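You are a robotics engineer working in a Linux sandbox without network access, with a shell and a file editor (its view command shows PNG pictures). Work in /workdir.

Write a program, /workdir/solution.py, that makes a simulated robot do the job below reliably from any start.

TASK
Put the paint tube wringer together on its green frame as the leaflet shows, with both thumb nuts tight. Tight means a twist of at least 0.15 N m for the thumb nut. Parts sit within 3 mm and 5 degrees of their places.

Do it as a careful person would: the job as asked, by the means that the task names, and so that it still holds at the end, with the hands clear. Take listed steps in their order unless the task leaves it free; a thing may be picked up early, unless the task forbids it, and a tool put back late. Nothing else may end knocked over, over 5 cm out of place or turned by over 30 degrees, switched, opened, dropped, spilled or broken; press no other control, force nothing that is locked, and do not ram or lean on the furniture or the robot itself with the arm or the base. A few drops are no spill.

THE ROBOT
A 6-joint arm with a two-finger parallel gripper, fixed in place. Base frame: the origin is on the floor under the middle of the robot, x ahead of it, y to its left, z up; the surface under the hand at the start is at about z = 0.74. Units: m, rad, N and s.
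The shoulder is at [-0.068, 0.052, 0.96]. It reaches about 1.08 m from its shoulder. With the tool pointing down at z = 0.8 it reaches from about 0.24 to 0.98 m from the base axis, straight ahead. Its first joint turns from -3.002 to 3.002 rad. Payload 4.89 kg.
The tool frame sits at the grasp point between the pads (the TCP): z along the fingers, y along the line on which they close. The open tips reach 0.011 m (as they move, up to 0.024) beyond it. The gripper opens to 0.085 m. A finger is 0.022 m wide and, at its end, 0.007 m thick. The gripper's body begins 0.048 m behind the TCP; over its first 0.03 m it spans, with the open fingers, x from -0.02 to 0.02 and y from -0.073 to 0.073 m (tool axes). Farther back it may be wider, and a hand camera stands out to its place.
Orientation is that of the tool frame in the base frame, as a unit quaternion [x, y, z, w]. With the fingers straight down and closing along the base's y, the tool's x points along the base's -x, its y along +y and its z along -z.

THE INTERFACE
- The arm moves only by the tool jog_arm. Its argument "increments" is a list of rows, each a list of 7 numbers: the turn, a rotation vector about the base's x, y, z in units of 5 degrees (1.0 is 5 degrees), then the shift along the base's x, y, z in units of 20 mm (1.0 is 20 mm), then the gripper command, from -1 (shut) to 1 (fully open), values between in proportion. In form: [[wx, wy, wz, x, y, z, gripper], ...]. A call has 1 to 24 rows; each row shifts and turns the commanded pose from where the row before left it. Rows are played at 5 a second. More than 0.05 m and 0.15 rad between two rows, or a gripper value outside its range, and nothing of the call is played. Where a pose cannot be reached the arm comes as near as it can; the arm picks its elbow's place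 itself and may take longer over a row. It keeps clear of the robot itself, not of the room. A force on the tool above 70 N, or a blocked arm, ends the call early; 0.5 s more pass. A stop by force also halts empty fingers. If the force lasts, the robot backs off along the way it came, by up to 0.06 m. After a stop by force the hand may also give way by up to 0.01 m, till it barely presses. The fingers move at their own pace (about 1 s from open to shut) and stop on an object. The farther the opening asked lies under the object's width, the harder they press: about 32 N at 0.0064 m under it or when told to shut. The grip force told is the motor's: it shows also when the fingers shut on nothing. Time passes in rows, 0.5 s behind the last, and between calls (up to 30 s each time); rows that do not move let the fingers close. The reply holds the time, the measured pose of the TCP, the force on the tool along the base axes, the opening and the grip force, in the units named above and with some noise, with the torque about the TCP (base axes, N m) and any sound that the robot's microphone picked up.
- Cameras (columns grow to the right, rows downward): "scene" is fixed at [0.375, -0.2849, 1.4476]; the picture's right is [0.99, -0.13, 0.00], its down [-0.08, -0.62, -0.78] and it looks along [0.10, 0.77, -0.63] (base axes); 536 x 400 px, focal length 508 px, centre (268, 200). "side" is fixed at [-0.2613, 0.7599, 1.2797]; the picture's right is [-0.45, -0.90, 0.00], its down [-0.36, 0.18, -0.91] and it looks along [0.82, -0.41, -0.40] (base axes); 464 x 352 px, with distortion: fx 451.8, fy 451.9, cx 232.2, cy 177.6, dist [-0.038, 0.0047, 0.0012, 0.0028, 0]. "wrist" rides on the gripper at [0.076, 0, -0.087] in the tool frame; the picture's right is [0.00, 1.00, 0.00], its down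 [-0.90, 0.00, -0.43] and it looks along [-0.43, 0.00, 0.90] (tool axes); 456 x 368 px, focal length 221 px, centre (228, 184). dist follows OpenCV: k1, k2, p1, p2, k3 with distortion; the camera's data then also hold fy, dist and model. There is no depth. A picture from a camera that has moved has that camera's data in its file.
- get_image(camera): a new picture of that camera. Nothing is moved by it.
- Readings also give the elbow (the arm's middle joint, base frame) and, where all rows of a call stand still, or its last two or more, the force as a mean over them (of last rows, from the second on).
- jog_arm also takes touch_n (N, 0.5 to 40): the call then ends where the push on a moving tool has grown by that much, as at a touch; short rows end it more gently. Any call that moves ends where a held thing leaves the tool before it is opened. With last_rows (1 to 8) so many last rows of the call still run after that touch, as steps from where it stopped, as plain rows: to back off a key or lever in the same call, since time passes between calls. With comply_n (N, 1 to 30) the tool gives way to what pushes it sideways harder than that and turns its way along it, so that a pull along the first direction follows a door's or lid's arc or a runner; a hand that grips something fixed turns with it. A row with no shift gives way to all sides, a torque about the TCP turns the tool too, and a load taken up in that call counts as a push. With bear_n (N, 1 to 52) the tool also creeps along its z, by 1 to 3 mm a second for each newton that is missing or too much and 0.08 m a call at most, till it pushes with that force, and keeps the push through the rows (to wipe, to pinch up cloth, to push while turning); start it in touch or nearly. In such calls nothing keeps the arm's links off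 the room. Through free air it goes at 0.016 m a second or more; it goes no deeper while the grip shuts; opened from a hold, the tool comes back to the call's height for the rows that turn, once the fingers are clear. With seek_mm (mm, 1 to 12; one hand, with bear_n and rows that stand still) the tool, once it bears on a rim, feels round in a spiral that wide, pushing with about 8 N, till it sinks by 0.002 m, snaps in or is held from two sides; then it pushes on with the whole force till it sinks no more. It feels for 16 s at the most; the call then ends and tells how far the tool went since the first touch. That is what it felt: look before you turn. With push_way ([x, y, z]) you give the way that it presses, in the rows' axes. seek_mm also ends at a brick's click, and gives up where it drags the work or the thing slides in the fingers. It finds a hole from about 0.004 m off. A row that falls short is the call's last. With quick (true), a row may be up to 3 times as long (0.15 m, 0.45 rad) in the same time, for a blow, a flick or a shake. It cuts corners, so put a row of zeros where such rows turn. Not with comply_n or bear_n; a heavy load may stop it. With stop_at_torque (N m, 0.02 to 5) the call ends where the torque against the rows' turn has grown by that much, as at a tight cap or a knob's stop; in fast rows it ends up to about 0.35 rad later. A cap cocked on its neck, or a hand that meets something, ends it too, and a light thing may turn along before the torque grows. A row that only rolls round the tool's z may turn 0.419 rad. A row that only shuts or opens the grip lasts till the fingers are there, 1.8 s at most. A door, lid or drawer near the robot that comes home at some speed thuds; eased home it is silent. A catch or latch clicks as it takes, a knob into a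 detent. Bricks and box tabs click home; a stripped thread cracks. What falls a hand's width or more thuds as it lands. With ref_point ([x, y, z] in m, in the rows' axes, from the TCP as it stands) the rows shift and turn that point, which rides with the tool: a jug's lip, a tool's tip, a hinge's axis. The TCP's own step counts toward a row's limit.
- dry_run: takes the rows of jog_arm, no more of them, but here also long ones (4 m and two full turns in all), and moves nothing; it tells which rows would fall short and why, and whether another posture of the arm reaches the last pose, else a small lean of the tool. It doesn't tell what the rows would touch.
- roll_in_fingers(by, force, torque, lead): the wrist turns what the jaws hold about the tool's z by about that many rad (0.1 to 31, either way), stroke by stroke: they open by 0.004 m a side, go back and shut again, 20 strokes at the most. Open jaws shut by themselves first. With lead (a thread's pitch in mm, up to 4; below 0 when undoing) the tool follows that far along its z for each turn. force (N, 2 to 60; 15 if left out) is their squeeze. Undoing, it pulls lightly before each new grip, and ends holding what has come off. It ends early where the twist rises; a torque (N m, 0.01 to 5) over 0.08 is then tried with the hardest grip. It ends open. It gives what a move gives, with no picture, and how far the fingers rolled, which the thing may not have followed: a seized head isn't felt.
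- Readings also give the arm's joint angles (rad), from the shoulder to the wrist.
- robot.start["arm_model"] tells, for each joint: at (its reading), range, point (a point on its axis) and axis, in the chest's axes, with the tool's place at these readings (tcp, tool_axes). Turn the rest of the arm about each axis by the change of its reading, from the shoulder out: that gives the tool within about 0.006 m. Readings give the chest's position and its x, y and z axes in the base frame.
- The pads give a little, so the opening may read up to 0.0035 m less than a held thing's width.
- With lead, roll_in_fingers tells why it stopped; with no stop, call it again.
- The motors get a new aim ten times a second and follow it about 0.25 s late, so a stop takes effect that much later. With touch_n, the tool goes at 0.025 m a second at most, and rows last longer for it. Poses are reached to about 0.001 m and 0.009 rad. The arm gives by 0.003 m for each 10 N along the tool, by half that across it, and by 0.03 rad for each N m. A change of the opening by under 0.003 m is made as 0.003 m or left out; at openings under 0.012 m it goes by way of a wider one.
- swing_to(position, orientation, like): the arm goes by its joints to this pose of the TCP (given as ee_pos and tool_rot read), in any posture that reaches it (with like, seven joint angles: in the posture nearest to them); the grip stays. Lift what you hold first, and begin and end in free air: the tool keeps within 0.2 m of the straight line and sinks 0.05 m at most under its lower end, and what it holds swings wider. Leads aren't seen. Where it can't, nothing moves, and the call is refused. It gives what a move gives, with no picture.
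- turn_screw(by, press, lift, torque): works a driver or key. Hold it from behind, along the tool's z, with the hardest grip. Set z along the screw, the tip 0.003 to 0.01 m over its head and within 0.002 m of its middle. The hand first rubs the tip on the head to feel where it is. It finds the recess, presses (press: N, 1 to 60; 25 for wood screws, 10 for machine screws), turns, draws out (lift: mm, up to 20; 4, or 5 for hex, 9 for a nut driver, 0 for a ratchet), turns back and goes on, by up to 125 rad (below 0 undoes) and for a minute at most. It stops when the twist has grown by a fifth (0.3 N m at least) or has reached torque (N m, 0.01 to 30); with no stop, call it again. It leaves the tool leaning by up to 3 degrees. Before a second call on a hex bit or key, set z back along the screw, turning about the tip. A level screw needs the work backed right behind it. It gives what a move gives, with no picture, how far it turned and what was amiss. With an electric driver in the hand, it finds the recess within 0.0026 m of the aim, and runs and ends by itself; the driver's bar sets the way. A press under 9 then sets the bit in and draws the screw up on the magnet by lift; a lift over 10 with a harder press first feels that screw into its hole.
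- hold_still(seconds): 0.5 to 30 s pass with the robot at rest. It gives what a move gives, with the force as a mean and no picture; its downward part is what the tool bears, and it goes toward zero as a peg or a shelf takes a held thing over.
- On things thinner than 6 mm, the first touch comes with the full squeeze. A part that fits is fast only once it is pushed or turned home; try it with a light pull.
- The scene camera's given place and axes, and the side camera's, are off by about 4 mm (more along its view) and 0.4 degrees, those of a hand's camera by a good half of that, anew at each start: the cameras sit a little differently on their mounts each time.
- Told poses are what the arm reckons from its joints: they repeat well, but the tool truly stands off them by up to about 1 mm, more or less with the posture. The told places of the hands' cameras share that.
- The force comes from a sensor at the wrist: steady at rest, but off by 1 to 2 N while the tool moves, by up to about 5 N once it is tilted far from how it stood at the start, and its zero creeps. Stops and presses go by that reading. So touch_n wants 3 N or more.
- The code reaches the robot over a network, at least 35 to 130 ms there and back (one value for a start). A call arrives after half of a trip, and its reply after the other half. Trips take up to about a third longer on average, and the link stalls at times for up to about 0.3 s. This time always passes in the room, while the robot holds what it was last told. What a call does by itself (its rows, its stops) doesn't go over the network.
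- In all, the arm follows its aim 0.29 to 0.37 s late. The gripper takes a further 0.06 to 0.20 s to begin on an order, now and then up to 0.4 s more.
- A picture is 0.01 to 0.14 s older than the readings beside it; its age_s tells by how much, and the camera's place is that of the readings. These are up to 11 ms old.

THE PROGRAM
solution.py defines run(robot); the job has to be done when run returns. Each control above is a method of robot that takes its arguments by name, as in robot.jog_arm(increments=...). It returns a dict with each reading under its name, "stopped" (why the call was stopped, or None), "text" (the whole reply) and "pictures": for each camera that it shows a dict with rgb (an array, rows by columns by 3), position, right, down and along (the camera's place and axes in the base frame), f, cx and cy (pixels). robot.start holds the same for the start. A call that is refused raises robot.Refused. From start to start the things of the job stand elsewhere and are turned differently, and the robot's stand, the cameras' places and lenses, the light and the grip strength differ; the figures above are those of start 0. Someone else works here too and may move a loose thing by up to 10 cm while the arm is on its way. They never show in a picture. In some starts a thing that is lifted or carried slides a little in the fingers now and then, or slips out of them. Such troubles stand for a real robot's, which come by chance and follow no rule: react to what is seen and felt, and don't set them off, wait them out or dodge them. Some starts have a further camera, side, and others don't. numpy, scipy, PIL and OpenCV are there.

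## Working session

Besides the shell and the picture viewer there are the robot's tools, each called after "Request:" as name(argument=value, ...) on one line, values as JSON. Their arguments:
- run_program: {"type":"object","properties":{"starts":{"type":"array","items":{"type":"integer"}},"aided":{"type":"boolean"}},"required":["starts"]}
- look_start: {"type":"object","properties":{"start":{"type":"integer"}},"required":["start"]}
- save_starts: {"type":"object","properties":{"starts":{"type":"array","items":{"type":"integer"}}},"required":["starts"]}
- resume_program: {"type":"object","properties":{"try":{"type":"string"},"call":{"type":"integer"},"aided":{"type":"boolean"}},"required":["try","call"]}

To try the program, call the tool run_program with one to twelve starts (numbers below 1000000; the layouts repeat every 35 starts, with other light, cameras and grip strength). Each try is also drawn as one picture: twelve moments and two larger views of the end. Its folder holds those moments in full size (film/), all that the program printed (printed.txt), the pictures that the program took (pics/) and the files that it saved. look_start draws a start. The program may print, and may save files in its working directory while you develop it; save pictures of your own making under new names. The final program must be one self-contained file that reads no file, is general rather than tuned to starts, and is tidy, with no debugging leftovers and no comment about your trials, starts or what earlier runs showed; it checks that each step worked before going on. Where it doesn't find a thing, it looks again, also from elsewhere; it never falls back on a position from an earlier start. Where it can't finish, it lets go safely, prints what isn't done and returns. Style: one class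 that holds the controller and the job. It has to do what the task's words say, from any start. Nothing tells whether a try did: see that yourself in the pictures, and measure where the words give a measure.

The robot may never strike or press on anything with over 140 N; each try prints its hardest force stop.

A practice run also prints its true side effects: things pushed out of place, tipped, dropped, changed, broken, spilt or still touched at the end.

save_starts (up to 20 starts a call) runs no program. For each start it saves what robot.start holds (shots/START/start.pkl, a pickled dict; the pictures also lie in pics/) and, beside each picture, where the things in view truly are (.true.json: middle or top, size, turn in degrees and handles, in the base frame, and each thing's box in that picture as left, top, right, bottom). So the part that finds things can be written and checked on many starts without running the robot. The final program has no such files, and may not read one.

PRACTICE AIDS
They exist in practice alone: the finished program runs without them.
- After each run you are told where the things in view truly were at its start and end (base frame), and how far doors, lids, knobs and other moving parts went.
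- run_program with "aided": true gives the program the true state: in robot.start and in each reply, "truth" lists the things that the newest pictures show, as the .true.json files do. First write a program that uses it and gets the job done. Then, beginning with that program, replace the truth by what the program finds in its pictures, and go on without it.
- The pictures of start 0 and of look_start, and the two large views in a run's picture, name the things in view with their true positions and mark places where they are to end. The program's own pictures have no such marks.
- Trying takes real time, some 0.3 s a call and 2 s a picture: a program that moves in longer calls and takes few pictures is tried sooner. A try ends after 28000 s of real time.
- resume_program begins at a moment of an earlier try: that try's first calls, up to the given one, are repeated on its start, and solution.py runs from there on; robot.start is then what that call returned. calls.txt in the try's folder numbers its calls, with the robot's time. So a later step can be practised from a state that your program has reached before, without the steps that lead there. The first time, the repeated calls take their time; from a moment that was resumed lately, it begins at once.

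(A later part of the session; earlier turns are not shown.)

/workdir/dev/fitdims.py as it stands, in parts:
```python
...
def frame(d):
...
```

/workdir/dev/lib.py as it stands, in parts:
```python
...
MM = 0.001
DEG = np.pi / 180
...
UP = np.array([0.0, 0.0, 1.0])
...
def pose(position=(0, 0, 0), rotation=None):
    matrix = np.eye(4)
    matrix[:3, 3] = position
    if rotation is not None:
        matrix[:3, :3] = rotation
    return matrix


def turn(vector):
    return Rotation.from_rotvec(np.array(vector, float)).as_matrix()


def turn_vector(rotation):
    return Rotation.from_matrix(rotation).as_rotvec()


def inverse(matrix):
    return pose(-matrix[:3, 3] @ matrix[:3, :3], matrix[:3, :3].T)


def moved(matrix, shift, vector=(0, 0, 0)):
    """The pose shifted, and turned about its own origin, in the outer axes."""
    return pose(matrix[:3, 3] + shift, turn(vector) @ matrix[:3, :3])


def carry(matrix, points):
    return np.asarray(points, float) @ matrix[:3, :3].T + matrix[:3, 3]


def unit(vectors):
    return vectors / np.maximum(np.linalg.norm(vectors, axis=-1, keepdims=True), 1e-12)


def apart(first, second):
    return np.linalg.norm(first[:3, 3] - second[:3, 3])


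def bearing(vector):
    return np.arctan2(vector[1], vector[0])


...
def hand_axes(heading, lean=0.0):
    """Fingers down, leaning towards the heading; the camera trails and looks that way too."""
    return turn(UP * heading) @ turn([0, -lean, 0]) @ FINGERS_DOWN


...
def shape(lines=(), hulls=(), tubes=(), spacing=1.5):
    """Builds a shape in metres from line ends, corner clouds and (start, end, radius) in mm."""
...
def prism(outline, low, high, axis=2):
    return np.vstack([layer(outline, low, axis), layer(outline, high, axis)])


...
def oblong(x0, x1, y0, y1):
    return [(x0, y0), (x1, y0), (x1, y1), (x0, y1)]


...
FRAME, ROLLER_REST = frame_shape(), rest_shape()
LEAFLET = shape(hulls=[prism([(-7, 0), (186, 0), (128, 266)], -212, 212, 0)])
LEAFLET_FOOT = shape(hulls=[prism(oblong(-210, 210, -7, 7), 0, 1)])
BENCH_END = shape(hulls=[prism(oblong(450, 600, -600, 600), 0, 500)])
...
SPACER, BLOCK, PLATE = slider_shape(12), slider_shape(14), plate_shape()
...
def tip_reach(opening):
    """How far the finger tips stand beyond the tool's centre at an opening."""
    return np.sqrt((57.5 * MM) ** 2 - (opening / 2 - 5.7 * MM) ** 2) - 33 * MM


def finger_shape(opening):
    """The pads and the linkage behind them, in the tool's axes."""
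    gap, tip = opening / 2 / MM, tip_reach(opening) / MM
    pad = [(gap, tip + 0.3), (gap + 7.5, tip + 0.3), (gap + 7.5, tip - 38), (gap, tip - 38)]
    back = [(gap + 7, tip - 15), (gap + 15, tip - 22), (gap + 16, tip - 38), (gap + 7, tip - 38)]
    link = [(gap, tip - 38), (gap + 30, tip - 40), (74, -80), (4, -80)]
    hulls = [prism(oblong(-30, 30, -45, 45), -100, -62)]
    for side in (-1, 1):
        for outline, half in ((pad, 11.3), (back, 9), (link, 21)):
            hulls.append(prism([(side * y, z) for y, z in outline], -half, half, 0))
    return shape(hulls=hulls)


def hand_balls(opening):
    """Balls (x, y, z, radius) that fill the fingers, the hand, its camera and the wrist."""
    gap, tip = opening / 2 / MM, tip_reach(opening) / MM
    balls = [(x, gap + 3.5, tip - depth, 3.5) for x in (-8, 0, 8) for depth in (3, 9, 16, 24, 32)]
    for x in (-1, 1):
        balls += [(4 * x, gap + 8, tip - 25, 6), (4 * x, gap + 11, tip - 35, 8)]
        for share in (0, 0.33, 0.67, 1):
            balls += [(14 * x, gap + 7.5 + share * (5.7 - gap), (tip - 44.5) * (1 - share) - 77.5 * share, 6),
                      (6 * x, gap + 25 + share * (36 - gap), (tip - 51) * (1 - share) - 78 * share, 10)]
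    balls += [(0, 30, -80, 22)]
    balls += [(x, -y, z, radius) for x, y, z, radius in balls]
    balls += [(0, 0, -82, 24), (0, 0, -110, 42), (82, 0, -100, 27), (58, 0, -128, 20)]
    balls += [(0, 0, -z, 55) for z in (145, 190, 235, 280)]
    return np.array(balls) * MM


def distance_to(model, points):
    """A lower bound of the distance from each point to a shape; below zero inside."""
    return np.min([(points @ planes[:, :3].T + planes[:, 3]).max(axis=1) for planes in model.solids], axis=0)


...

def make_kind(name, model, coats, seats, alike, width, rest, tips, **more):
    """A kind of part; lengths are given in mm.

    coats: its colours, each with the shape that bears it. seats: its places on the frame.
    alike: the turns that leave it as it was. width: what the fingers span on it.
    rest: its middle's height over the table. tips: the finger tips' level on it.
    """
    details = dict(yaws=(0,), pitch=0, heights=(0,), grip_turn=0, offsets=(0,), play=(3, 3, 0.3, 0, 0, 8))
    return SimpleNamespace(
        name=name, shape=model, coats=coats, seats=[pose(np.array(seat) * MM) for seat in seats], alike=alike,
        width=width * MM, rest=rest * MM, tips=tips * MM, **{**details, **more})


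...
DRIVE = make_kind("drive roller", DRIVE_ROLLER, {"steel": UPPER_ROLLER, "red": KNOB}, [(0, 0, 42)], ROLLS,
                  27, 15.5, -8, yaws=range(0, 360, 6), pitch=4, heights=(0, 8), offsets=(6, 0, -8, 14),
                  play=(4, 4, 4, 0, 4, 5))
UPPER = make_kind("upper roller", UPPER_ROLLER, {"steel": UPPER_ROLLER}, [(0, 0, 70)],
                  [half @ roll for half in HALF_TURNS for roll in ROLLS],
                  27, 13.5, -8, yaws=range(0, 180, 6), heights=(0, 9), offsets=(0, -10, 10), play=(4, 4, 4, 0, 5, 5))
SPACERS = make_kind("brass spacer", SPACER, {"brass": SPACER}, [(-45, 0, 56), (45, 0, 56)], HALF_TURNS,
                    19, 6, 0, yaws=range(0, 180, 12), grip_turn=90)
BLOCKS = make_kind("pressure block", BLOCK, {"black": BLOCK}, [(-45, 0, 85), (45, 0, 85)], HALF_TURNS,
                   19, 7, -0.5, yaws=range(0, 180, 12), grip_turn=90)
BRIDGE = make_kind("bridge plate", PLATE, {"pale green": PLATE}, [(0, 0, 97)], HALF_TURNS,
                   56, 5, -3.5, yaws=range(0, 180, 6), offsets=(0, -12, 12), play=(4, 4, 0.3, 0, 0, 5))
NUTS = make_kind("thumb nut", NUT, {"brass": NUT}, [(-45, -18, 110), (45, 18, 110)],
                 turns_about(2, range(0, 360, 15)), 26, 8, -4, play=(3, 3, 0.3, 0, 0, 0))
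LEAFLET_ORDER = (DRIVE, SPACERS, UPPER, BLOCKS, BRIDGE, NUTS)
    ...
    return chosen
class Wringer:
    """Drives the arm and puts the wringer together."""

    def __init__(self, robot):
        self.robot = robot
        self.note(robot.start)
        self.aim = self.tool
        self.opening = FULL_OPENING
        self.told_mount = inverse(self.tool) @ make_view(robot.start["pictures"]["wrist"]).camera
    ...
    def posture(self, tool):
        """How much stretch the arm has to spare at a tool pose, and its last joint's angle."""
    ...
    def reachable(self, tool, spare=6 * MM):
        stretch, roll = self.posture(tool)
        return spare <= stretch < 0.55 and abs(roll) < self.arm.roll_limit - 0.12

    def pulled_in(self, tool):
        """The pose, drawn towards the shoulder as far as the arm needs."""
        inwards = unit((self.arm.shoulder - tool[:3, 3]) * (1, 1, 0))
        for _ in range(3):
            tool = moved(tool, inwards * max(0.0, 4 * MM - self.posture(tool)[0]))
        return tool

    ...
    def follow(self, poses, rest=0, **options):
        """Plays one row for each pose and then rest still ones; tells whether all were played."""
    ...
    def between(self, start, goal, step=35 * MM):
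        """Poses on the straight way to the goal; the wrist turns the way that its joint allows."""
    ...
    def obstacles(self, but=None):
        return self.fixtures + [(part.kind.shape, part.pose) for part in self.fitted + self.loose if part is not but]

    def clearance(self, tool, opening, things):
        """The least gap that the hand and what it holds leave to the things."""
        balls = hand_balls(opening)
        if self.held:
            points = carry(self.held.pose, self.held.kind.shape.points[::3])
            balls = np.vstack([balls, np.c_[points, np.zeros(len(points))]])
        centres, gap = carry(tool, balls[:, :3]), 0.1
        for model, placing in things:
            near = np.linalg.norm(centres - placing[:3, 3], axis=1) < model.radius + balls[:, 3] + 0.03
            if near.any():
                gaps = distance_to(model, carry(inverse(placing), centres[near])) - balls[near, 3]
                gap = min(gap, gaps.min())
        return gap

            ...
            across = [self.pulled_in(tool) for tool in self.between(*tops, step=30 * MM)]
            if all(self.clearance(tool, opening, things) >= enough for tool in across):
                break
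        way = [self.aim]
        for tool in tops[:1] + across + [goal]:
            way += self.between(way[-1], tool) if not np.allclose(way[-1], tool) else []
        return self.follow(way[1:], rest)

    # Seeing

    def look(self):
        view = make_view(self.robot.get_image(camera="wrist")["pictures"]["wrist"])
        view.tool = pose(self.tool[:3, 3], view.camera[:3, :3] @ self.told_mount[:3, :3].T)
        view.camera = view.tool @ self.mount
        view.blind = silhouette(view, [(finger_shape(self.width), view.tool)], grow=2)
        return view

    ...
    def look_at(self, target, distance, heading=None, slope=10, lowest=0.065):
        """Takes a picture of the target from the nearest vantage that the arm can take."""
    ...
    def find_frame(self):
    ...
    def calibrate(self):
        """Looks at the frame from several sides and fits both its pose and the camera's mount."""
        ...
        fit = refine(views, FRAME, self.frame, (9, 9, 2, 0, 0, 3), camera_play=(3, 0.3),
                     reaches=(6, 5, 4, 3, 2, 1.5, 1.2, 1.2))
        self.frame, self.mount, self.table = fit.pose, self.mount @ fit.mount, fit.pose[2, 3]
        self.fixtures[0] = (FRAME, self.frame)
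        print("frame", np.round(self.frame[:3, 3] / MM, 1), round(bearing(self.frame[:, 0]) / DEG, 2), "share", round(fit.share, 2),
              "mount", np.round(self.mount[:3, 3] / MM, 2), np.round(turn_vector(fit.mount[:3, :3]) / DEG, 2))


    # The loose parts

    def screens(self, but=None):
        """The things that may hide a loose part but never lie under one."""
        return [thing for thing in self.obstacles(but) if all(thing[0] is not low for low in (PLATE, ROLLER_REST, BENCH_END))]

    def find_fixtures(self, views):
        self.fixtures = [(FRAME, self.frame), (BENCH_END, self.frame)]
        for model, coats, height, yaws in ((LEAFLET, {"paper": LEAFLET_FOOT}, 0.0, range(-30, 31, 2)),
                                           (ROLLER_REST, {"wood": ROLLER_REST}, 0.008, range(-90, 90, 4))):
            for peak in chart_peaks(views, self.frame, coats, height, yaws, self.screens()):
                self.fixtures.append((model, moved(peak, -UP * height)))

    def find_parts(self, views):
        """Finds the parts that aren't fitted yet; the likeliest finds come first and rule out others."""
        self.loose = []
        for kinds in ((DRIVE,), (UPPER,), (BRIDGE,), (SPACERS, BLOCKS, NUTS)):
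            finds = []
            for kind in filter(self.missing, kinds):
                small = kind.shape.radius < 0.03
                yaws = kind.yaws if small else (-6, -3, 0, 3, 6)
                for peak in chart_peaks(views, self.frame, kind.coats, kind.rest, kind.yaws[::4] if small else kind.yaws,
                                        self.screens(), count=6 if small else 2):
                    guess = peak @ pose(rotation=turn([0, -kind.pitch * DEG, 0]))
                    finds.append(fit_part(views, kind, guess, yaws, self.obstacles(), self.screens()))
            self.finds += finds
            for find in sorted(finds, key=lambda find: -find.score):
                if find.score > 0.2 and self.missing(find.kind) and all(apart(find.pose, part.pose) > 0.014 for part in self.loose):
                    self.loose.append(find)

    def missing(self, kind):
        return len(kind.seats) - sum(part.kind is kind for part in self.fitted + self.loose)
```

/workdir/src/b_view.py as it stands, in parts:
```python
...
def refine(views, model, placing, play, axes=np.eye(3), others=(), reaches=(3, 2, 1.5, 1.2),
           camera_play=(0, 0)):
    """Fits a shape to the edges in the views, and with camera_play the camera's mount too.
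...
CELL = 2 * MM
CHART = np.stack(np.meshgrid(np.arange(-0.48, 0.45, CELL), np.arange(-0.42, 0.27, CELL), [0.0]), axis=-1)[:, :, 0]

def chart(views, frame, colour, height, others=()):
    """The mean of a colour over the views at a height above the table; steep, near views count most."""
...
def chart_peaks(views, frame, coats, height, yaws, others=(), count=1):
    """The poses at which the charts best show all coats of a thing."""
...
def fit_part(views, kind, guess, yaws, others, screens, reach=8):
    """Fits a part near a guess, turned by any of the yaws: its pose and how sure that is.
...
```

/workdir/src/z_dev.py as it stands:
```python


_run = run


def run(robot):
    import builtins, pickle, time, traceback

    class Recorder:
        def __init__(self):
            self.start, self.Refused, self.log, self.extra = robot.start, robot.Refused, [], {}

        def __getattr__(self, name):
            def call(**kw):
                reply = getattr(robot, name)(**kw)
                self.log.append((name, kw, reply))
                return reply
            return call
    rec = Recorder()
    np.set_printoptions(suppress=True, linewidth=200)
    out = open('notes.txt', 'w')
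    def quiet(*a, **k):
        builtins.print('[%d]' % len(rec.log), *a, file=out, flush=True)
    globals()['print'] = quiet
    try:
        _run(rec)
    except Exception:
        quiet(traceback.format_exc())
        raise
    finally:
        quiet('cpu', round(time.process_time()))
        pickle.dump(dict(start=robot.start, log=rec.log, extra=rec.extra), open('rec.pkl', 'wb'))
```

View /workdir/v/m.png

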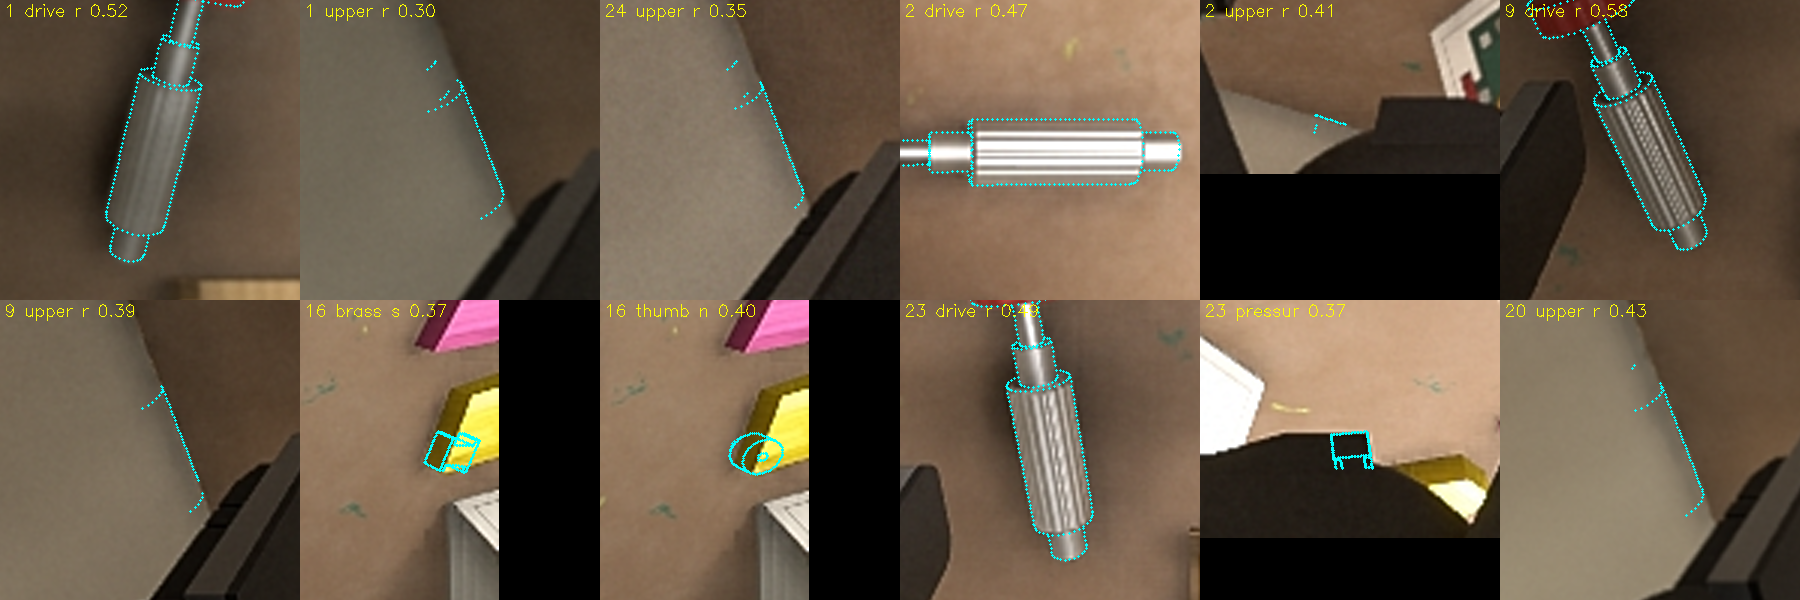

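```bash
cd /workdir && python3 - <<'EOF'
s=open('src/a_geom.py').read()
s=s.replace("hulls = [prism(oblong(-30, 30, -45, 45), -100, -62)]","hulls = [prism(oblong(-30, 36, -45, 45), -100, -60)]")
s=s.replace('''def hand_balls(opening):''','''def tip_corners(opening):
    return np.array(list(product((-11 * MM, 11 * MM), (-opening / 2 - 7 * MM, opening / 2 + 7 * MM),
                                 [tip_reach(opening)])))


def hand_balls(opening):''')
s=s.replace('''def make_kind(name, model, coats, seats, alike, width, rest, tips, **more):''','''def make_kind(name, model, coats, seats, alike, width, rest, tips, entry, **more):''')
s=s.replace('''    rest: its middle's height over the table. tips: the finger tips' level on it.
''','''    rest: its middle's height over the table. tips: the finger tips' level on it.
    entry: how far over its seat it first meets the frame.
''')
s=s.replace("tips=tips * MM, **","tips=tips * MM, entry=entry * MM, **")
s=s.replace("27, 15.5, -8,","27, 15.5, -8, 58,").replace("27, 13.5, -8,","27, 13.5, -8, 30,").replace("19, 6, 0,","19, 6, 0, 42,").replace("19, 7, -0.5,","19, 7, -0.5, 14,").replace("56, 5, -3.5,","56, 5, -3.5, 22,").replace("26, 8, -4,","26, 8, -4, 12,")
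s=s.replace('''def bearing(vector):''','''def turned_apart(first, second):
    return np.linalg.norm(turn_vector(first[:3, :3] @ second[:3, :3].T))


def tilt(tool):
    return np.arccos(np.clip(-tool[2, 2], -1, 1))


def backed(tool, distance):
    return tool @ pose((0, 0, -distance))


def bearing(vector):''')
open('src/a_geom.py','w').write(s)

s=open('src/b_view.py').read()
s=s.replace("np.arange(-0.48, 0.45, CELL)","np.arange(-0.48, 0.43, CELL)")
open('src/b_view.py','w').write(s)

s=open('src/c_ctrl.py').read()
a=s.index('    def clearance'); b=s.index('    # Seeing')
s=s[:a]+'''    def clearance(self, tool, opening, things, laden=True):
        """The least gap that the hand and what it holds leave to the things."""
        balls = hand_balls(opening)
        if self.held and laden:
            points = carry(self.held.pose, self.held.kind.shape.points[::3])
            balls = np.vstack([balls, np.c_[points, np.zeros(len(points))]])
        centres, gap = carry(tool, balls[:, :3]), 0.03
        for model, placing in things:
            near = np.linalg.norm(centres - placing[:3, 3], axis=1) < model.radius + balls[:, 3] + 0.03
            if near.any():
                gaps = distance_to(model, carry(inverse(placing), centres[near])) - balls[near, 3]
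                gap = min(gap, gaps.min())
        return gap

    def travel(self, goal, rest=3):
        """Goes to the goal through free air, by the lowest way that clears everything."""
        things, ways = self.obstacles(), []
        opening = self.width if self.held else max(self.width, self.opening)
        lowest = self.table + (0.075 if apart(self.aim, goal) > 0.03 else 0)
        for level in lowest + np.arange(0, 0.2, 0.015):
            tops = [self.pulled_in(moved(end, UP * max(0.0, level - end[2, 3]))) for end in (self.aim, goal)]
            across = tops[:1] + [self.pulled_in(tool) for tool in self.between(*tops, step=20 * MM)]
            gap = min(self.clearance(tool, opening, things) for tool in across)
            ways.append((min(gap, 12 * MM) - 0.02 * level, across))
            if gap >= 12 * MM:
                break
        way = [self.aim]
        for tool in max(ways, key=lambda option: option[0])[1] + [goal]:
            way += self.between(way[-1], tool) if not np.allclose(way[-1], tool) else []
        return self.follow(way[1:], rest)

    def go(self, goal, step=12 * MM, rest=3):
        """Goes straight to the goal."""
        return self.follow(self.between(self.aim, goal, step), rest)

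    def settle(self, goal):
        """Goes to a near goal and trims the aim until the tool truly stands there."""
        self.go(goal)
        for _ in range(4):
            shift, vector = goal[:3, 3] - self.tool[:3, 3], turn_vector(goal[:3, :3] @ self.tool[:3, :3].T)
            if np.linalg.norm(shift[:2]) < 0.25 * MM and np.linalg.norm(vector) < 0.3 * DEG:
                break
            self.go(moved(self.aim, 0.8 * shift, 0.8 * vector))
        print("settled", np.round((goal - self.tool)[:3, 3] / MM, 2), round(turned_apart(goal, self.tool) / DEG, 2))

    def feel(self, shift, force, step=2 * MM):
        """Moves slowly by the shift; tells whether the tool met something on the way."""
        start = self.aim
        touched = not self.follow(self.between(start, moved(start, shift), step), touch_n=force)
        if touched:
            self.aim = moved(start, unit(shift) * (unit(shift) @ (self.tool - start)[:3, 3]))
        return touched

    def set_fingers(self, opening):
        self.opening = opening
        self.follow([], rest=2)

'''+s[b:]
a=s.index('    # The loose parts')
s=s[:a]
open('src/c_ctrl.py','w').write(s)

open('src/d_job.py','w').write('''    # The loose parts

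    def screens(self, but=None):
        """The things that may hide a loose part but never lie under one."""
        return [thing for thing in self.obstacles(but)
                if all(thing[0] is not low for low in (PLATE, ROLLER_REST, BENCH_END))]

    def missing(self, kind):
        return len(kind.seats) - sum(part.kind is kind for part in self.fitted + self.loose)

    def survey(self, views=()):
        """Looks over the whole work area and finds what lies there."""
        views = list(views)
        for x, y in ((0.25, 0.08), (0.25, -0.15), (0, -0.15), (-0.25, -0.15), (-0.25, 0.08), (0, 0.1)):
            views.append(self.look_at(carry(self.frame, (x, y, 0)), 0.3, bearing(self.frame[:, 1]), 15, lowest=0.15))
        views = [view for view in views if view]
        self.loose = []
        self.find_fixtures(views)
        self.find_parts(views)
        self.bare = chart(views, self.frame, "table", 0.0)
        for part in self.loose:
            print("found", part.kind.name, np.round(carry(inverse(self.frame), part.pose[:3, 3]) / MM), round(part.score, 2))

    def find_fixtures(self, views):
        self.fixtures = [(FRAME, self.frame), (BENCH_END, self.frame)]
        for model, coats, height, yaws in ((LEAFLET, {"paper": LEAFLET_FOOT}, 0.0, range(-30, 31, 2)),
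                                           (ROLLER_REST, {"wood": ROLLER_REST}, 0.008, range(-90, 90, 4))):
            for peak in chart_peaks(views, self.frame, coats, height, yaws, self.screens()):
                self.fixtures.append((model, moved(peak, -UP * height)))

    def find_parts(self, views):
        """Finds the parts that aren't fitted yet; the likeliest finds come first and rule out others."""
        for kinds in ((DRIVE,), (UPPER,), (BRIDGE,), (SPACERS, BLOCKS, NUTS)):
            finds = []
            for kind in filter(self.missing, kinds):
                small = kind.shape.radius < 0.03
                yaws = kind.yaws if small else (-6, -3, 0, 3, 6)
                for peak in chart_peaks(views, self.frame, kind.coats, kind.rest, kind.yaws[::4] if small else kind.yaws,
                                        self.screens(), count=7 if small else 3):
                    guess = peak @ pose(rotation=turn([0, -kind.pitch * DEG, 0]))
                    finds.append(fit_part(views, kind, guess, yaws, self.obstacles(), self.screens()))
            self.finds += finds
            for find in sorted(finds, key=lambda find: -find.score):
                if (find.score > 0.2 and self.missing(find.kind)
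                        and all(apart(find.pose, part.pose) > 0.014 for part in self.loose)):
                    self.loose.append(find)

    # Picking up

    def grips(self, part):
        """The ways to take a part from above: cost, tool pose, width and whether it suits the seat."""
        kind = part.kind
        for same, yaw, lean, offset in product(kind.alike, range(0, 360, 90), range(-25, 26, 5), kind.offsets):
            placing = part.pose @ same
            proper = yaw % 180 == kind.grip_turn
            if not proper and not kind.grip_turn:
                continue
            width = kind.width if proper else 24 * MM
            axes = placing[:3, :3] @ hand_axes(yaw * DEG, lean * DEG)
            tool = backed(pose(carry(placing, (offset * MM, 0, kind.tips)), axes), tip_reach(width))
            lack = self.table + 1.5 * MM - carry(tool, tip_corners(width + 12 * MM))[:, 2].min()
            if lack < 5 * MM and tilt(tool) < 32 * DEG:
                direct = proper and lean == 0
                cost = tilt(tool) / DEG + 0.3 * abs(offset - kind.offsets[0]) + (0 if direct else 60)
                yield cost, backed(tool, max(0.0, lack)), width, direct

    def choose_grip(self, part, seat, failed=()):
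        """The best grip that the arm reaches and that leaves the fingers room."""
        things, best = self.obstacles(but=part), None
        options = [(cost + 4 * abs(self.posture(tool)[1]) + 3 * turned_apart(tool, self.aim)
                    + 25 * sum(apart(tool, old) < 5 * MM and turned_apart(tool, old) < 8 * DEG for old in failed), tool, *rest)
                   for cost, tool, *rest in self.grips(part)
                   if self.reachable(tool) and self.reachable(backed(tool, HOVER), 2 * MM)]
        for cost, tool, width, direct in sorted(options, key=lambda option: option[0]):
            if best and cost >= best.cost:
                break
            if direct and self.seating(part.kind, inverse(tool) @ part.pose, seat) is None:
                cost, direct = cost + 60, False
            for slack in (16 * MM, 8 * MM):
                gap = min(self.clearance(backed(tool, back), width + slack, things) for back in (0, 0.02, HOVER))
                total = cost + 5 * (slack < 10 * MM) + 1.5 * max(0.0, 8 - gap / MM) ** 2 + 100 * (gap < 0)
                if not best or total < best.cost:
                    best = SimpleNamespace(cost=total, tool=tool, width=width, opening=width + slack, direct=direct, gap=gap)
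        return best

    def seating(self, kind, grip, seat):
        """The best tool pose that puts a part, held at grip, on its seat; None if there is none."""
        things = self.fixtures + [(part.kind.shape, part.pose) for part in self.fitted]
        tools = [self.frame @ seat @ same @ inverse(grip) for same in kind.alike]
        for tool in sorted(tools, key=lambda tool: tilt(tool) / DEG + 2 * abs(self.posture(tool)[1])):
            if (self.reachable(moved(tool, UP * (kind.entry + 5 * MM)), 2 * MM)
                    and self.clearance(tool, kind.width + 7 * MM, things, laden=False) > -1.5 * MM):
                return tool
        return None

    def sight(self, part):
        """Fits a loose part anew in a close picture; tells whether it is still there."""
        kind = part.kind
        yaws = kind.yaws if kind.shape.radius < 0.03 else range(-12, 13, 4)
        found = fit_part([self.look()], kind, part.pose, yaws, self.obstacles(but=part), self.screens(but=part), reach=25)
        print("sight", kind.name, round(found.score, 2), np.round((found.pose - part.pose)[:3, 3] / MM, 1))
        if found.score > 0.2:
            part.pose = found.pose
        return found.score > 0.2

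    def pick(self, part, seat):
        """Takes a part off the table; gives the grip, or None if the part isn't in the hand."""
        failed = []
        for _ in range(5):
            grip = self.choose_grip(part, seat, failed)
            if grip is None:
                return None
            print("grip", part.kind.name, round(grip.cost), "tilt", round(tilt(grip.tool) / DEG), "direct", grip.direct, "gap", round(grip.gap / MM, 1))
            self.opening = grip.opening
            self.travel(backed(grip.tool, HOVER))
            if not self.sight(part):
                return None
            planned, grip = grip, self.choose_grip(part, seat, failed)
            if grip is None or apart(grip.tool, planned.tool) > 8 * MM or turned_apart(grip.tool, planned.tool) > 15 * DEG:
                continue
            self.opening = grip.opening
            self.go(backed(grip.tool, 35 * MM), rest=0)
            self.feel(grip.tool[:3, 2] * 35 * MM, 5, step=4 * MM)
            self.follow([], rest=2)
            short = (grip.tool - self.tool)[:3, 3] @ grip.tool[:3, 2]
            print("down", np.round((grip.tool - self.tool)[:3, 3] / MM, 1), self.reply["wrist_force"])
            if short < 2.5 * MM:
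                self.set_fingers(0.0)
                print("closed", self.width, self.reply["grip_force"], self.reply["wrist_force"])
                if -4.5 * MM < self.width - grip.width < 2 * MM:
                    self.loose = [other for other in self.loose if other is not part]
                    self.held = SimpleNamespace(kind=part.kind, pose=inverse(self.tool) @ part.pose, width=self.width)
                    self.held.pose[1, 3] = 0
                    self.go(backed(self.aim, HOVER))
                    return grip if self.check_hold(self.look()) else None
                self.set_fingers(grip.opening)
            self.go(backed(grip.tool, HOVER))
            failed.append(grip.tool)
        return None

    def check_hold(self, view):
        """Fits the held part in a picture; tells whether it is still in the fingers."""
        held = self.held
        if self.width < held.width - 6 * MM:
            print("lost", self.width)
            self.held = None
            return False
        fits = [refine([view], held.kind.shape, view.tool @ pose(np.array(shift) * MM) @ held.pose, (2, 0.5, 1, 0.3, 3, 1.5),
                       view.tool[:3, :3], reaches=(4, 3, 2, 1.5, 1.2))
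                for shift in ((0, 0, 0), (-3, 0, 0), (3, 0, 0), (0, 0, 4))]
        fit = max(fits, key=lambda fit: fit.share + 0.08 * (fit is fits[0]))
        new = inverse(view.tool) @ fit.pose
        print("hold", np.round([f.share for f in fits], 2), np.round(new[:3, 3] / MM, 1), np.round((new - held.pose)[:3, 3] / MM, 1),
              np.round(turn_vector(new[:3, :3] @ held.pose[:3, :3].T) / DEG, 1), self.width)
        if fit.share > 0.25:
            held.pose = new
        return True

    def let_go(self, lift):
        self.set_fingers(self.held.width + 9 * MM)
        self.held = None
        self.go(backed(self.aim, lift))

    def set_down(self):
        """Lays the held part on a bare place where the hand can take it straight from above."""
        kind = self.held.kind
        room = kind.shape.radius + 0.03
        bare = cv2.blur(self.bare, (int(2 * room / CELL),) * 2)
        spots = carry(self.frame, CHART[::8, ::8][bare[::8, ::8] > 0.8] + UP * kind.rest)
        spots = spots[np.hypot(*(spots - self.arm.shoulder)[:, :2].T) < 0.86]
        for model, placing in self.obstacles():
            spots = spots[distance_to(model, carry(inverse(placing), spots)) > room]
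        now = self.tool @ self.held.pose
        axes = turn(UP * bearing(now[:, 0])) @ turn([0, -kind.pitch * DEG, 0])
        spot = spots[np.linalg.norm(spots - now[:3, 3], axis=1).argmin()]
        tool = pose(spot, axes) @ inverse(self.held.pose)
        self.travel(moved(tool, UP * HOVER))
        if self.check_hold(self.look()):
            self.go(moved(tool, UP * 12 * MM), rest=0)
            self.feel(-UP * 17 * MM, 4)
            self.loose.append(SimpleNamespace(kind=kind, pose=pose(spot, axes), score=1.0))
            self.let_go(HOVER)

    # Fitting

    def line_up(self, seat, nudge):
        """Holds the part just over its seat, judged in pictures of both; gives the tool's seat pose."""
        kind = self.held.kind
        for _ in range(3):
            view = self.look()
            if not self.check_hold(view):
                return None
            others = [(kind.shape, view.tool @ self.held.pose)] + [(part.kind.shape, part.pose) for part in self.fitted]
            fit = refine([view], FRAME, self.frame, (1, 1, 0.5, 0, 0, 0.5), others=others, reaches=(2.5, 2, 1.5, 1.2))
            tools = [fit.pose @ seat @ same @ inverse(self.held.pose) for same in kind.alike]
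            tool = min(tools, key=lambda tool: turned_apart(tool, self.tool)) @ pose(nudge)
            goal = moved(tool, UP * (kind.entry + 4 * MM))
            off = np.linalg.norm((goal - self.tool)[:2, 3]) + 0.03 * turned_apart(goal, self.tool)
            print("line up: frame", round(fit.share, 2), np.round((inverse(self.frame) @ fit.pose)[:3, 3] / MM, 2),
                  round((bearing(fit.pose[:, 0]) - bearing(self.frame[:, 0])) / DEG, 2), "off", np.round((goal - self.tool)[:3, 3] / MM, 1))
            near = apart(goal, self.tool) < 3 * MM
            self.settle(goal)
            if near and off < 1.5 * MM:
                break
        return tool

    def insert(self, seat):
        """Lowers the held part on to its seat; tells whether it got there."""
        kind = self.held.kind
        tool = self.seating(kind, self.held.pose, seat)
        if tool is None:
            return False
        depth = -(kind.shape.points[:, 2].min())
        above = self.pulled_in(moved(tool, UP * (0.128 + depth - seat[2, 3])))
        self.travel(above)
        for nudge in NUDGES:
            tool = self.line_up(seat, np.array([*nudge, 0]) * MM)
            if tool is None:
                return False
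            self.feel(-UP * (kind.entry + 7 * MM), 8)
            self.follow([], rest=2)
            short = self.tool[2, 3] - tool[2, 3]
            print("insert", kind.name, nudge, "short", round(short / MM, 1), np.round((tool - self.tool)[:2, 3] / MM, 1), self.reply["wrist_force"], self.reply["wrist_torque"])
            if short < (kind.entry + 2 * MM if kind is NUTS else 2 * MM):
                return True
            self.go(moved(tool, UP * (kind.entry + 4 * MM)))
        self.go(above)
        return False

    def fit(self, kind, seat):
        for _ in range(8):
            parts = [part for part in self.loose if part.kind is kind]
            if not parts:
                self.survey()
                continue
            part = min(parts, key=lambda part: apart(part.pose, self.frame @ seat))
            grip = self.pick(part, seat)
            if grip is None:
                self.survey()
            elif grip.direct and self.insert(seat):
                if kind is NUTS:
                    self.tighten()
                self.let_go(kind.entry + 0.03)
                self.fitted.append(SimpleNamespace(kind=kind, pose=self.frame @ seat))
                self.look()
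                return
            elif self.held:
                self.set_down()
            else:
                self.survey()
        raise RuntimeError(f"the {kind.name} isn't fitted")

    def tighten(self):
        raise RuntimeError("stop")

    def assemble(self):
        self.finds = []
        self.find_frame()
        self.survey(self.calibrate())
        for kind in LEAFLET_ORDER:
            for seat in kind.seats:
                self.fit(kind, seat)


def run(robot):
    job = Wringer(robot)
    robot.extra["job"] = job
    try:
        job.assemble()
    except RuntimeError as trouble:
        print("Not done:", trouble)
''')
s=open('src/c_ctrl.py').read()
s=s.rstrip()+"\n        return views\n\n"
s=s.replace('class Wringer:','HOVER = 55 * MM\nNUDGES = ((0, 0), (0, 0), (0.9, 0), (-0.9, 0), (0, 0.9), (0, -0.9), (1.8, 0), (-1.8, 0))\n\n\nclass Wringer:')
open('src/c_ctrl.py','w').write(s)
s=open('src/z_dev.py').read()
s=s.replace("        pickle.dump(","        j = rec.extra.pop('job'); rec.extra.update(frame=j.frame, mount=j.mount, told=j.told_mount)\n        pickle.dump(")
open('src/z_dev.py','w').write(s)
EOF
cat > build.sh <<'EOF'
cd /workdir
cat src/a_geom.py src/b_view.py src/c_ctrl.py src/d_job.py > dev/lib.py
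cat dev/lib.py src/z_dev.py > solution.py
python3 -c "import solution"
EOF
sh build.sh; cd dev; python3 det.py 008_start1 009_start24 008_start2
```

```text
1 19s le [ 0 -4] 0|ro [2 0] 1|drr BAD [ 0.3 -0.1  3.3] -0 0.52|upr 0.29|brr 0.53|prk 0.51|brr 0.41|prk 0.55|bre 0.73|tht 0.57|tht 0.58 margin 0.23 false (np.float64(0.22), 'thumb n')
24 16s le [ 0 -4] 0|ro [2 0] 2|drr 0.53|upr BAD [ 5.   3.  -0.9] -1 0.25|brr 0.59|prk 0.59|brr 0.61|prk 0.59|bre 0.73|tht 0.57|tht 0.76 margin 0.36 false (np.float64(0.26), 'thumb n')
2 17s le [-1 -3] 0|ro [1 0] -1|drr BAD [0.8 0.1 3.1] -0 0.47|upr 0.56|brr 0.60|prk 0.59|brr 0.66|prk 0.62|bre 0.72|tht 0.76|tht 0.78 margin 0.39 false (np.float64(0.26), 'thumb n')
```

Request:
run_program(starts=[0], aided=true)

```text
start 0: the program ran to its end; ended at 509 s after 295 calls; force stops 0; side effects: wr nut1 is still touched; picture: runs/010_start0/film.png
truly, at the start (base frame, m): drive roller middle [0.588, 0.182, 0.757], turned 142.0 degrees; upper roller middle [0.468, 0.379, 0.753], turned 164.0 degrees; brass spacer middle [0.578, 0.332, 0.746], turned -65.0 degrees; pressure block middle [0.679, 0.527, 0.747], turned 119.0 degrees; brass spacer middle [0.724, 0.487, 0.746], turned 143.0 degrees; pressure block middle [0.351, 0.534, 0.747], turned -35.0 degrees; bridge plate middle [0.517, 0.571, 0.745], turned -137.0 degrees; thumb nut middle [0.381, 0.33, 0.748], turned 84.0 degrees; thumb nut middle [0.612, 0.571, 0.748], turned 122.0 degrees; teal colour block middle [0.272, 0.668, 0.748], turned -39.0 degrees; knurled knob middle [0.187, 0.739, 0.748], turned -45.0 degrees
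truly, at the end (base frame, m): drive roller middle [0.656, 0.432, 0.782], turned -45.0 degrees; upper roller middle [0.644, 0.445, 0.81], turned 135.0 degrees; brass spacer middle [0.675, 0.414, 0.796], turned -45.0 degrees; pressure block middle [0.612, 0.477, 0.825], turned 135.0 degrees; brass spacer middle [0.611, 0.477, 0.796], turned -45.0 degrees; pressure block middle [0.675, 0.414, 0.825], turned -45.0 degrees; bridge plate middle [0.643, 0.445, 0.838], turned 135.0 degrees; thumb nut middle [0.381, 0.33, 0.748], turned 84.0 degrees; thumb nut middle [0.6, 0.464, 0.863], turned 123.0 degrees; roller rest middle [0.778, 0.297, 0.753], turned -45.0 degrees; leaflet middle [0.857, 0.629, 0.873], turned -53.0 degrees; red colour block middle [0.332, 0.728, 0.748], turned -39.0 degrees; teal colour block middle [0.272, 0.668, 0.748], turned -39.0 degrees; pink colour block middle [0.392, 0.788, 0.748], turned -52.0 degrees; yellow colour block middle [0.453, 0.849, 0.748], turned -42.0 degrees
```

```bash
cd /workdir; cat runs/010_start0/notes.txt | cut -c1-170
```

```text
[3] frame match 0.79 0.76
[15] label [0.   0.93]
[15] frame [643.4 445.6 740.1] -44.89 share 0.78 mount [ 78.48   0.59 -88.58] [-0.19  0.06 -0.07]
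[27] found drive roller [ 164. -223.   12.] 0.45
[27] found upper roller [ -78. -170.   10.] 0.5
[27] found bridge plate [-177.   -1.    4.] 0.5
[27] found thumb nut [-104. -267.    8.] 0.72
[27] found thumb nut [-111.   67.    8.] 0.48
[27] found brass spacer [28. 86.  6.] 0.46
[27] found pressure block [-270. -142.    7.] 0.44
[27] found brass spacer [  33. -123.    6.] 0.42
[27] found pressure block [-31.  82.   7.] 0.41
[27] grip drive roller 14 tilt 7 direct True gap 30.0
[29] sight drive roller 0.43 [-1.5  1.2  0.3]
[32] down [ 0.7 -2.2  1.2] [0.6, -0.1, 0.8]
[33] closed 0.0264 32.6 [0.5, 0.6, 0.6]
[35] hold [0.41 0.5  0.34 0.37] [-10.1  -0.1  12.8] [-2.5 -0.1 -1.7] [ 0. -2. -0.] 0.0264
[38] hold [0.56 0.42 0.61 0.53] [-10.2  -0.4  13. ] [-0.1 -0.3  0.2] [ 0.  -0.1  0.3] 0.0264
[38] line up: frame 0.79 [ 0.14 -0.17  0.04] -0.05 off [  2.   -3.5 -42.1]
[43] settled [0.25 0.09 0.19] 0.24
[44] hold [0.54 0.42 0.68 0.47] [-7.8 -0.2 11.5] [ 2.4  0.2 -1.5] [-0.  -0.3 -0.2] 0.0264
[44] line up: frame 0.85 [-0.05 -0.08 -0.07] -0.01 off [-1.4  2.1 -1.5]
[48] settled [ 0.23 -0.06 -0.17] 0.27
[49] hold [0.63 0.52 0.5  0.59] [-7.7 -0.1 11.3] [ 0.1  0.  -0.2] [-0.   0.2 -0. ] 0.0264
[49] line up: frame 0.8 [ 0.06 -0.01 -0.05] 0.08 off [ 0.4 -0.  -0.4]
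[54] settled [ 0.25  0.09 -0.42] 0.38
[57] insert drive roller (0, 0) short 5.9 [-0.3 -0.1] [0.0, 0.1, 0.3] [-0.05, 0.0, 0.0]
[59] hold [0.57 0.46 0.39 0.54] [-9.  -0.3 10.7] [-1.3 -0.2 -0.6] [-0.  -4.9  0.3] 0.0264
[59] line up: frame 0.78 [ 0.3  -0.09 -0.16] 0.07 off [ 2.3 -3.3  0.6]
[64] settled [-0.4  -0.5   0.09] 0.26
[65] hold [0.67 0.48 0.5  0.58] [-8.2 -0.1  9.9] [ 0.8  0.2 -0.7] [ 0.  -1.4 -0.2] 0.0264
[65] line up: frame 0.81 [-0.09  0.13 -0.07] 0.01 off [-1.1  0.7 -0.5]
[70] settled [-0.18  0.31  0.32] 0.16
[71] hold [0.69 0.46 0.48 0.65] [-8.1 -0.2 10.2] [ 0.  -0.1  0.3] [-0.  -0.2  0.1] 0.0264
[71] line up: frame 0.83 [ 0.06 -0.02 -0.12] 0.03 off [-0.3  0.1  0.6]
[76] settled [0.68 0.22 0.06] 0.52
[79] insert drive roller (0, 0) short 5.2 [-0.1 -0.3] [0.3, -0.2, 0.6] [0.09, 0.11, 0.01]
[81] hold [0.56 0.49 0.36 0.5 ] [-8.5 -0.6 10.8] [-0.3 -0.4  0.6] [-0.  -1.8  0.5] 0.0264
[81] line up: frame 0.77 [ 0.41 -0.14 -0.18] 0.11 off [ 2.3 -4.1  0.8]
[86] settled [ 0.86  0.36 -0.2 ] 0.24
[87] hold [0.64 0.45 0.38 0.51] [-8.6 -0.5 10. ] [-0.1  0.1 -0.8] [-0.  -4.2 -0.3] 0.0264
[87] line up: frame 0.8 [ 0.27 -0.24 -0.16] 0.1 off [ 0.3  0.8 -0.4]
[92] settled [0.11 0.03 0.31] 0.21
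[93] hold [0.64 0.45 0.4  0.53] [-8.4 -0.4  8.9] [ 0.2  0.2 -1.1] [ 0.  -0.6 -0.2] 0.0264
[93] line up: frame 0.77 [ 0.54 -0.1  -0.03] 0.09 off [ 0.4  0.1 -0.7]
[98] settled [0.15 0.27 0.24] 0.36
[101] insert drive roller (0.9, 0) short 0.3 [-0.2 -0.4] [0.1, 0.3, 0.0] [-0.01, -0.02, 0.0]
[104] grip brass spacer 16 tilt 0 direct True gap 11.2
[107] sight brass spacer 0.68 [ 0.9  0.9 -0. ]
[110] down [ 2.6 -3.4  0.8] [0.5, 0.3, 0.7]
[111] closed 0.0187 32.0 [0.3, 0.5, 0.7]
[113] hold [0.74 0.77 0.63 0.84] [-3.9 -0.1 27.3] [-2.7 -0.1  3.6] [ 0.  -4.  -0.2] 0.0187
[116] hold [0.75 0.75 0.38 0.65] [-4.1 -0.  27.3] [-0.2  0.  -0.1] [-0.  -1.2 -0. ] 0.0187
[116] line up: frame 0.74 [ 0.01  0.18 -0.09] -0.09 off [  2.9  -3.  -31.7]
[121] settled [-0.01 -0.59  0.07] 0.26
[122] hold [0.65 0.71 0.47 0.64] [-4.3 -0.2 27.4] [-0.2 -0.1  0.1] [-0.  -1.2  0. ] 0.0187
[122] line up: frame 0.68 [0.09 0.05 0.14] -0.04 off [ 0.1 -0.4  0.4]
[127] settled [ 0.32 -0.36  0.05] 0.18
[130] insert brass spacer (0, 0) short -3.3 [-1.3 -1.3] [3.6, 2.7, 2.5] [0.09, -0.04, 0.06]
[133] grip brass spacer 1 tilt 0 direct True gap 30.0
[135] sight brass spacer 0.7 [-2.1 -3.8 -0. ]
[138] down [ 2.6 -3.1  1.2] [0.2, 0.1, 0.9]
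[139] closed 0.0187 31.3 [0.3, 0.5, 0.5]
[141] hold [0.77 0.78 0.67 0.87] [-3.6 -0.1 26.8] [-2.5 -0.1  3.6] [-0.  -4.1 -0. ] 0.0187
[143] hold [0.87 0.87 0.36 0.75] [-3.6 -0.1 26.8] [-0.   0.  -0.1] [-0.  -1.   0.2] 0.0187
[143] line up: frame 0.75 [ 0.01 -0.21  0.25] -0.01 off [  2.5  -3.6 -31. ]
[148] settled [-0.69  0.85  0.93] 0.59
[149] hold [0.83 0.84 0.45 0.74] [-3.6  0.1 26.9] [0.  0.2 0.1] [-0.   0.3 -0.1] 0.0187
[149] line up: frame 0.69 [ 0.28 -0.12  0.17] 0.11 off [-0.3  0.6  1. ]
[152] settled [0.16 0.18 0.36] 0.19
[155] insert brass spacer (0, 0) short -3.8 [-0.5 -1.2] [4.1, 3.4, 0.9] [0.08, -0.01, -0.01]
[158] grip upper roller 7 tilt 1 direct True gap 30.0
[160] sight upper roller 0.59 [-0.5 -0.9  2.9]
[163] down [ 1.6 -2.7  1.7] [0.3, -0.1, 0.6]
[164] closed 0.0264 32.4 [0.2, -0.2, 0.4]
[166] hold [0.55 0.4  0.39 0.48] [-2.2 -0.  13.2] [ 0.  -0.  -0.3] [ 0.   0.2 -0.3] 0.0264
[168] hold [0.69 0.46 0.56 0.35] [-1.5 -0.1 12.3] [ 0.7 -0.1 -0.9] [-0.   0.4  0.1] 0.0264
[168] line up: frame 0.74 [-0.15  0.11 -0.23] 0.09 off [  1.7  -2.9 -35.2]
[173] settled [ 0.54  0.68 -0.13] 0.11
[174] hold [0.65 0.54 0.54 0.46] [-1.3 -0.1 12. ] [ 0.2 -0.  -0.3] [ 0.   0.3 -0. ] 0.0264
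[174] line up: frame 0.68 [ 0.3  -0.49 -0.35] 0.09 off [ 0.5 -0.2 -0.5]
[179] settled [ 0.04  0.44 -0.03] 0.47
[181] insert upper roller (0, 0) short 1.4 [-0.3  0.1] [1.0, 1.8, 5.5] [0.25, 0.21, -0.1]
[184] grip pressure block 74 tilt 10 direct False gap 11.3
[186] sight pressure block 0.71 [-0.4  2.2 -0. ]
[189] down [ 0.7 -2.6  1.7] [0.2, 0.8, 0.8]
[190] closed 0.0187 31.6 [-0.1, 0.4, 0.9]
[192] hold [0.81 0.41 0.79 0.72] [ 1.5 -0.3 22.6] [ 0.4 -0.3  0.3] [-0.1 -2.7 -0.6] 0.0187
[194] hold [0.81 0.81 0.77 0.71] [ 1.3 -0.3 22.7] [-0.1 -0.   0.1] [-0.  -0.3 -0.1] 0.0187
[198] grip pressure block 50 tilt 0 direct True gap 2.3
[200] sight pressure block 0.76 [-0.7  2.8 -0. ]
[203] down [ 0.5 -2.4  0.3] [0.1, 0.1, 0.5]
[204] closed 0.0187 31.8 [0.2, -0.1, 0.6]
[206] hold [0.75 0.71 0.71 0.74] [ 0.9 -0.1 24. ] [ 0.  -0.1  0.4] [-0.  -4.8 -0.2] 0.0187
[208] hold [0.76 0.69 0.4  0.81] [ 0.5 -0.3 24.4] [-0.4 -0.1  0.4] [-0.  -1.  -0.3] 0.0187
[208] line up: frame 0.69 [-0.17  0.01  0.1 ] -0.06 off [  0.8  -2.3 -31.7]
[213] settled [0.25 0.58 0.23] 0.34
[214] hold [0.67 0.72 0.39 0.71] [ 0.4 -0.2 24.6] [-0.2  0.   0.2] [-0.  -0.5 -0. ] 0.0187
[214] line up: frame 0.69 [ 0.05 -0.18 -0.13] -0.13 off [0.4 0.3 0.2]
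[217] settled [ 0.08  0.14 -0.03] 0.14
[219] insert pressure block (0, 0) short 0.6 [-0.4  0. ] [0.0, -0.2, 1.3] [0.03, -0.02, 0.06]
[222] grip pressure block 1 tilt 0 direct True gap 30.0
[224] sight pressure block 0.7 [-1.3 -1.9  0. ]
[227] down [ 0.9 -1.8 -0.8] [0.5, 0.0, 0.3]
[228] closed 0.0187 31.8 [0.3, -0.3, 0.7]
[230] hold [0.76 0.76 0.72 0.81] [ 0.6 -0.1 24.9] [-0.5 -0.1  0.2] [-0.  -0.   0.1] 0.0187
[232] hold [0.71 0.71 0.77 0.79] [-1.2 -0.2 28.6] [-1.8 -0.1  3.7] [-0.  -3.6 -0.2] 0.0187
[232] line up: frame 0.75 [ 0.25 -0.04  0.24] -0.0 off [  0.4  -2.4 -28.1]
[237] settled [ 0.53  0.1  -0.38] 0.31
[238] hold [0.68 0.65 0.61 0.5 ] [-1.   0.1 28.5] [ 0.2  0.3 -0.1] [0.  0.1 1.2] 0.0187
[238] line up: frame 0.71 [ 0.06 -0.16  0.26] 0.09 off [ 0.7  0.1 -0.5]
[241] settled [-0.13 -0.11 -0.05] 0.14
[243] insert pressure block (0, 0) short -2.1 [-0.9 -1.1] [2.9, 2.2, 2.1] [0.11, -0.03, -0.04]
[246] grip bridge plate 0 tilt 0 direct True gap 30.0
[248] sight bridge plate 0.9 [-0.5  0.5  0.1]
[251] down [ 0.2 -2.2  0.9] [0.9, -0.2, 0.5]
[252] closed 0.0559 31.0 [0.5, 0.1, 0.8]
[254] hold [0.91 0.66 0.71 0.91] [ 1.7 -0.  15.7] [ 0.2 -0.  -0.1] [-0.  -0.1 -0.1] 0.0559
[256] hold [0.9  0.56 0.53 0.89] [ 1.7 -0.1 15.4] [ 0.  -0.1 -0.3] [-0.   0.3 -0.1] 0.0559
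[256] line up: frame 0.77 [-0.34 -0.17 -0.07] 0.09 off [ 0.5 -2.  -9.4]
[261] settled [ 0.17  0.01 -0.22] 0.42
[262] hold [0.89 0.68 0.56 0.9 ] [ 1.7 -0.1 15.4] [ 0.  0. -0.] [-0. -0. -0.] 0.0559
[262] line up: frame 0.79 [-0.21 -0.08  0.03] 0.27 off [ 0.3 -0.  -0.1]
[267] settled [ 0.35 -0.02 -0.04] 0.41
[269] insert bridge plate (0, 0) short 0.7 [0.6 0.4] [0.5, -0.7, 1.5] [-0.1, 0.13, -0.04]
[272] grip thumb nut 4 tilt 0 direct True gap 7.9
[274] sight thumb nut 0.79 [-0.9  0.5 -0. ]
[277] down [ 0.4 -1.3 -0.3] [0.6, -0.4, 0.7]
[278] closed 0.026 32.1 [0.2, -0.1, 1.0]
[280] hold [0.92 0.92 0.62 0.77] [ 0.7 -0.  20.9] [ 0.3 -0.   0.4] [0.  4.1 0. ] 0.026
[282] hold [0.91 0.88 0.62 0.77] [ 0.8 -0.1 20.9] [ 0.  -0.1  0. ] [-0.   0.5  0. ] 0.026
[282] line up: frame 0.79 [-0.08  0.35  0.08] 0.04 off [ 0.4 -0.9 -9.4]
[287] settled [0.49 0.25 0.2 ] 0.21
[288] hold [0.79 0.8  0.56 0.68] [ 0.9 -0.  21. ] [0.1 0.1 0.1] [-0.   0.6  0. ] 0.026
[288] line up: frame 0.81 [-0.11  0.28  0.13] 0.08 off [0.4 0.  0.3]
[293] settled [-0.85  0.33 -0.06] 0.26
[295] insert thumb nut (0, 0) short 12.0 [-0.2  0.6] [0.4, -0.2, -0.8] [0.02, 0.07, -0.01]
[295] Not done: stop
[295] cpu 27
```

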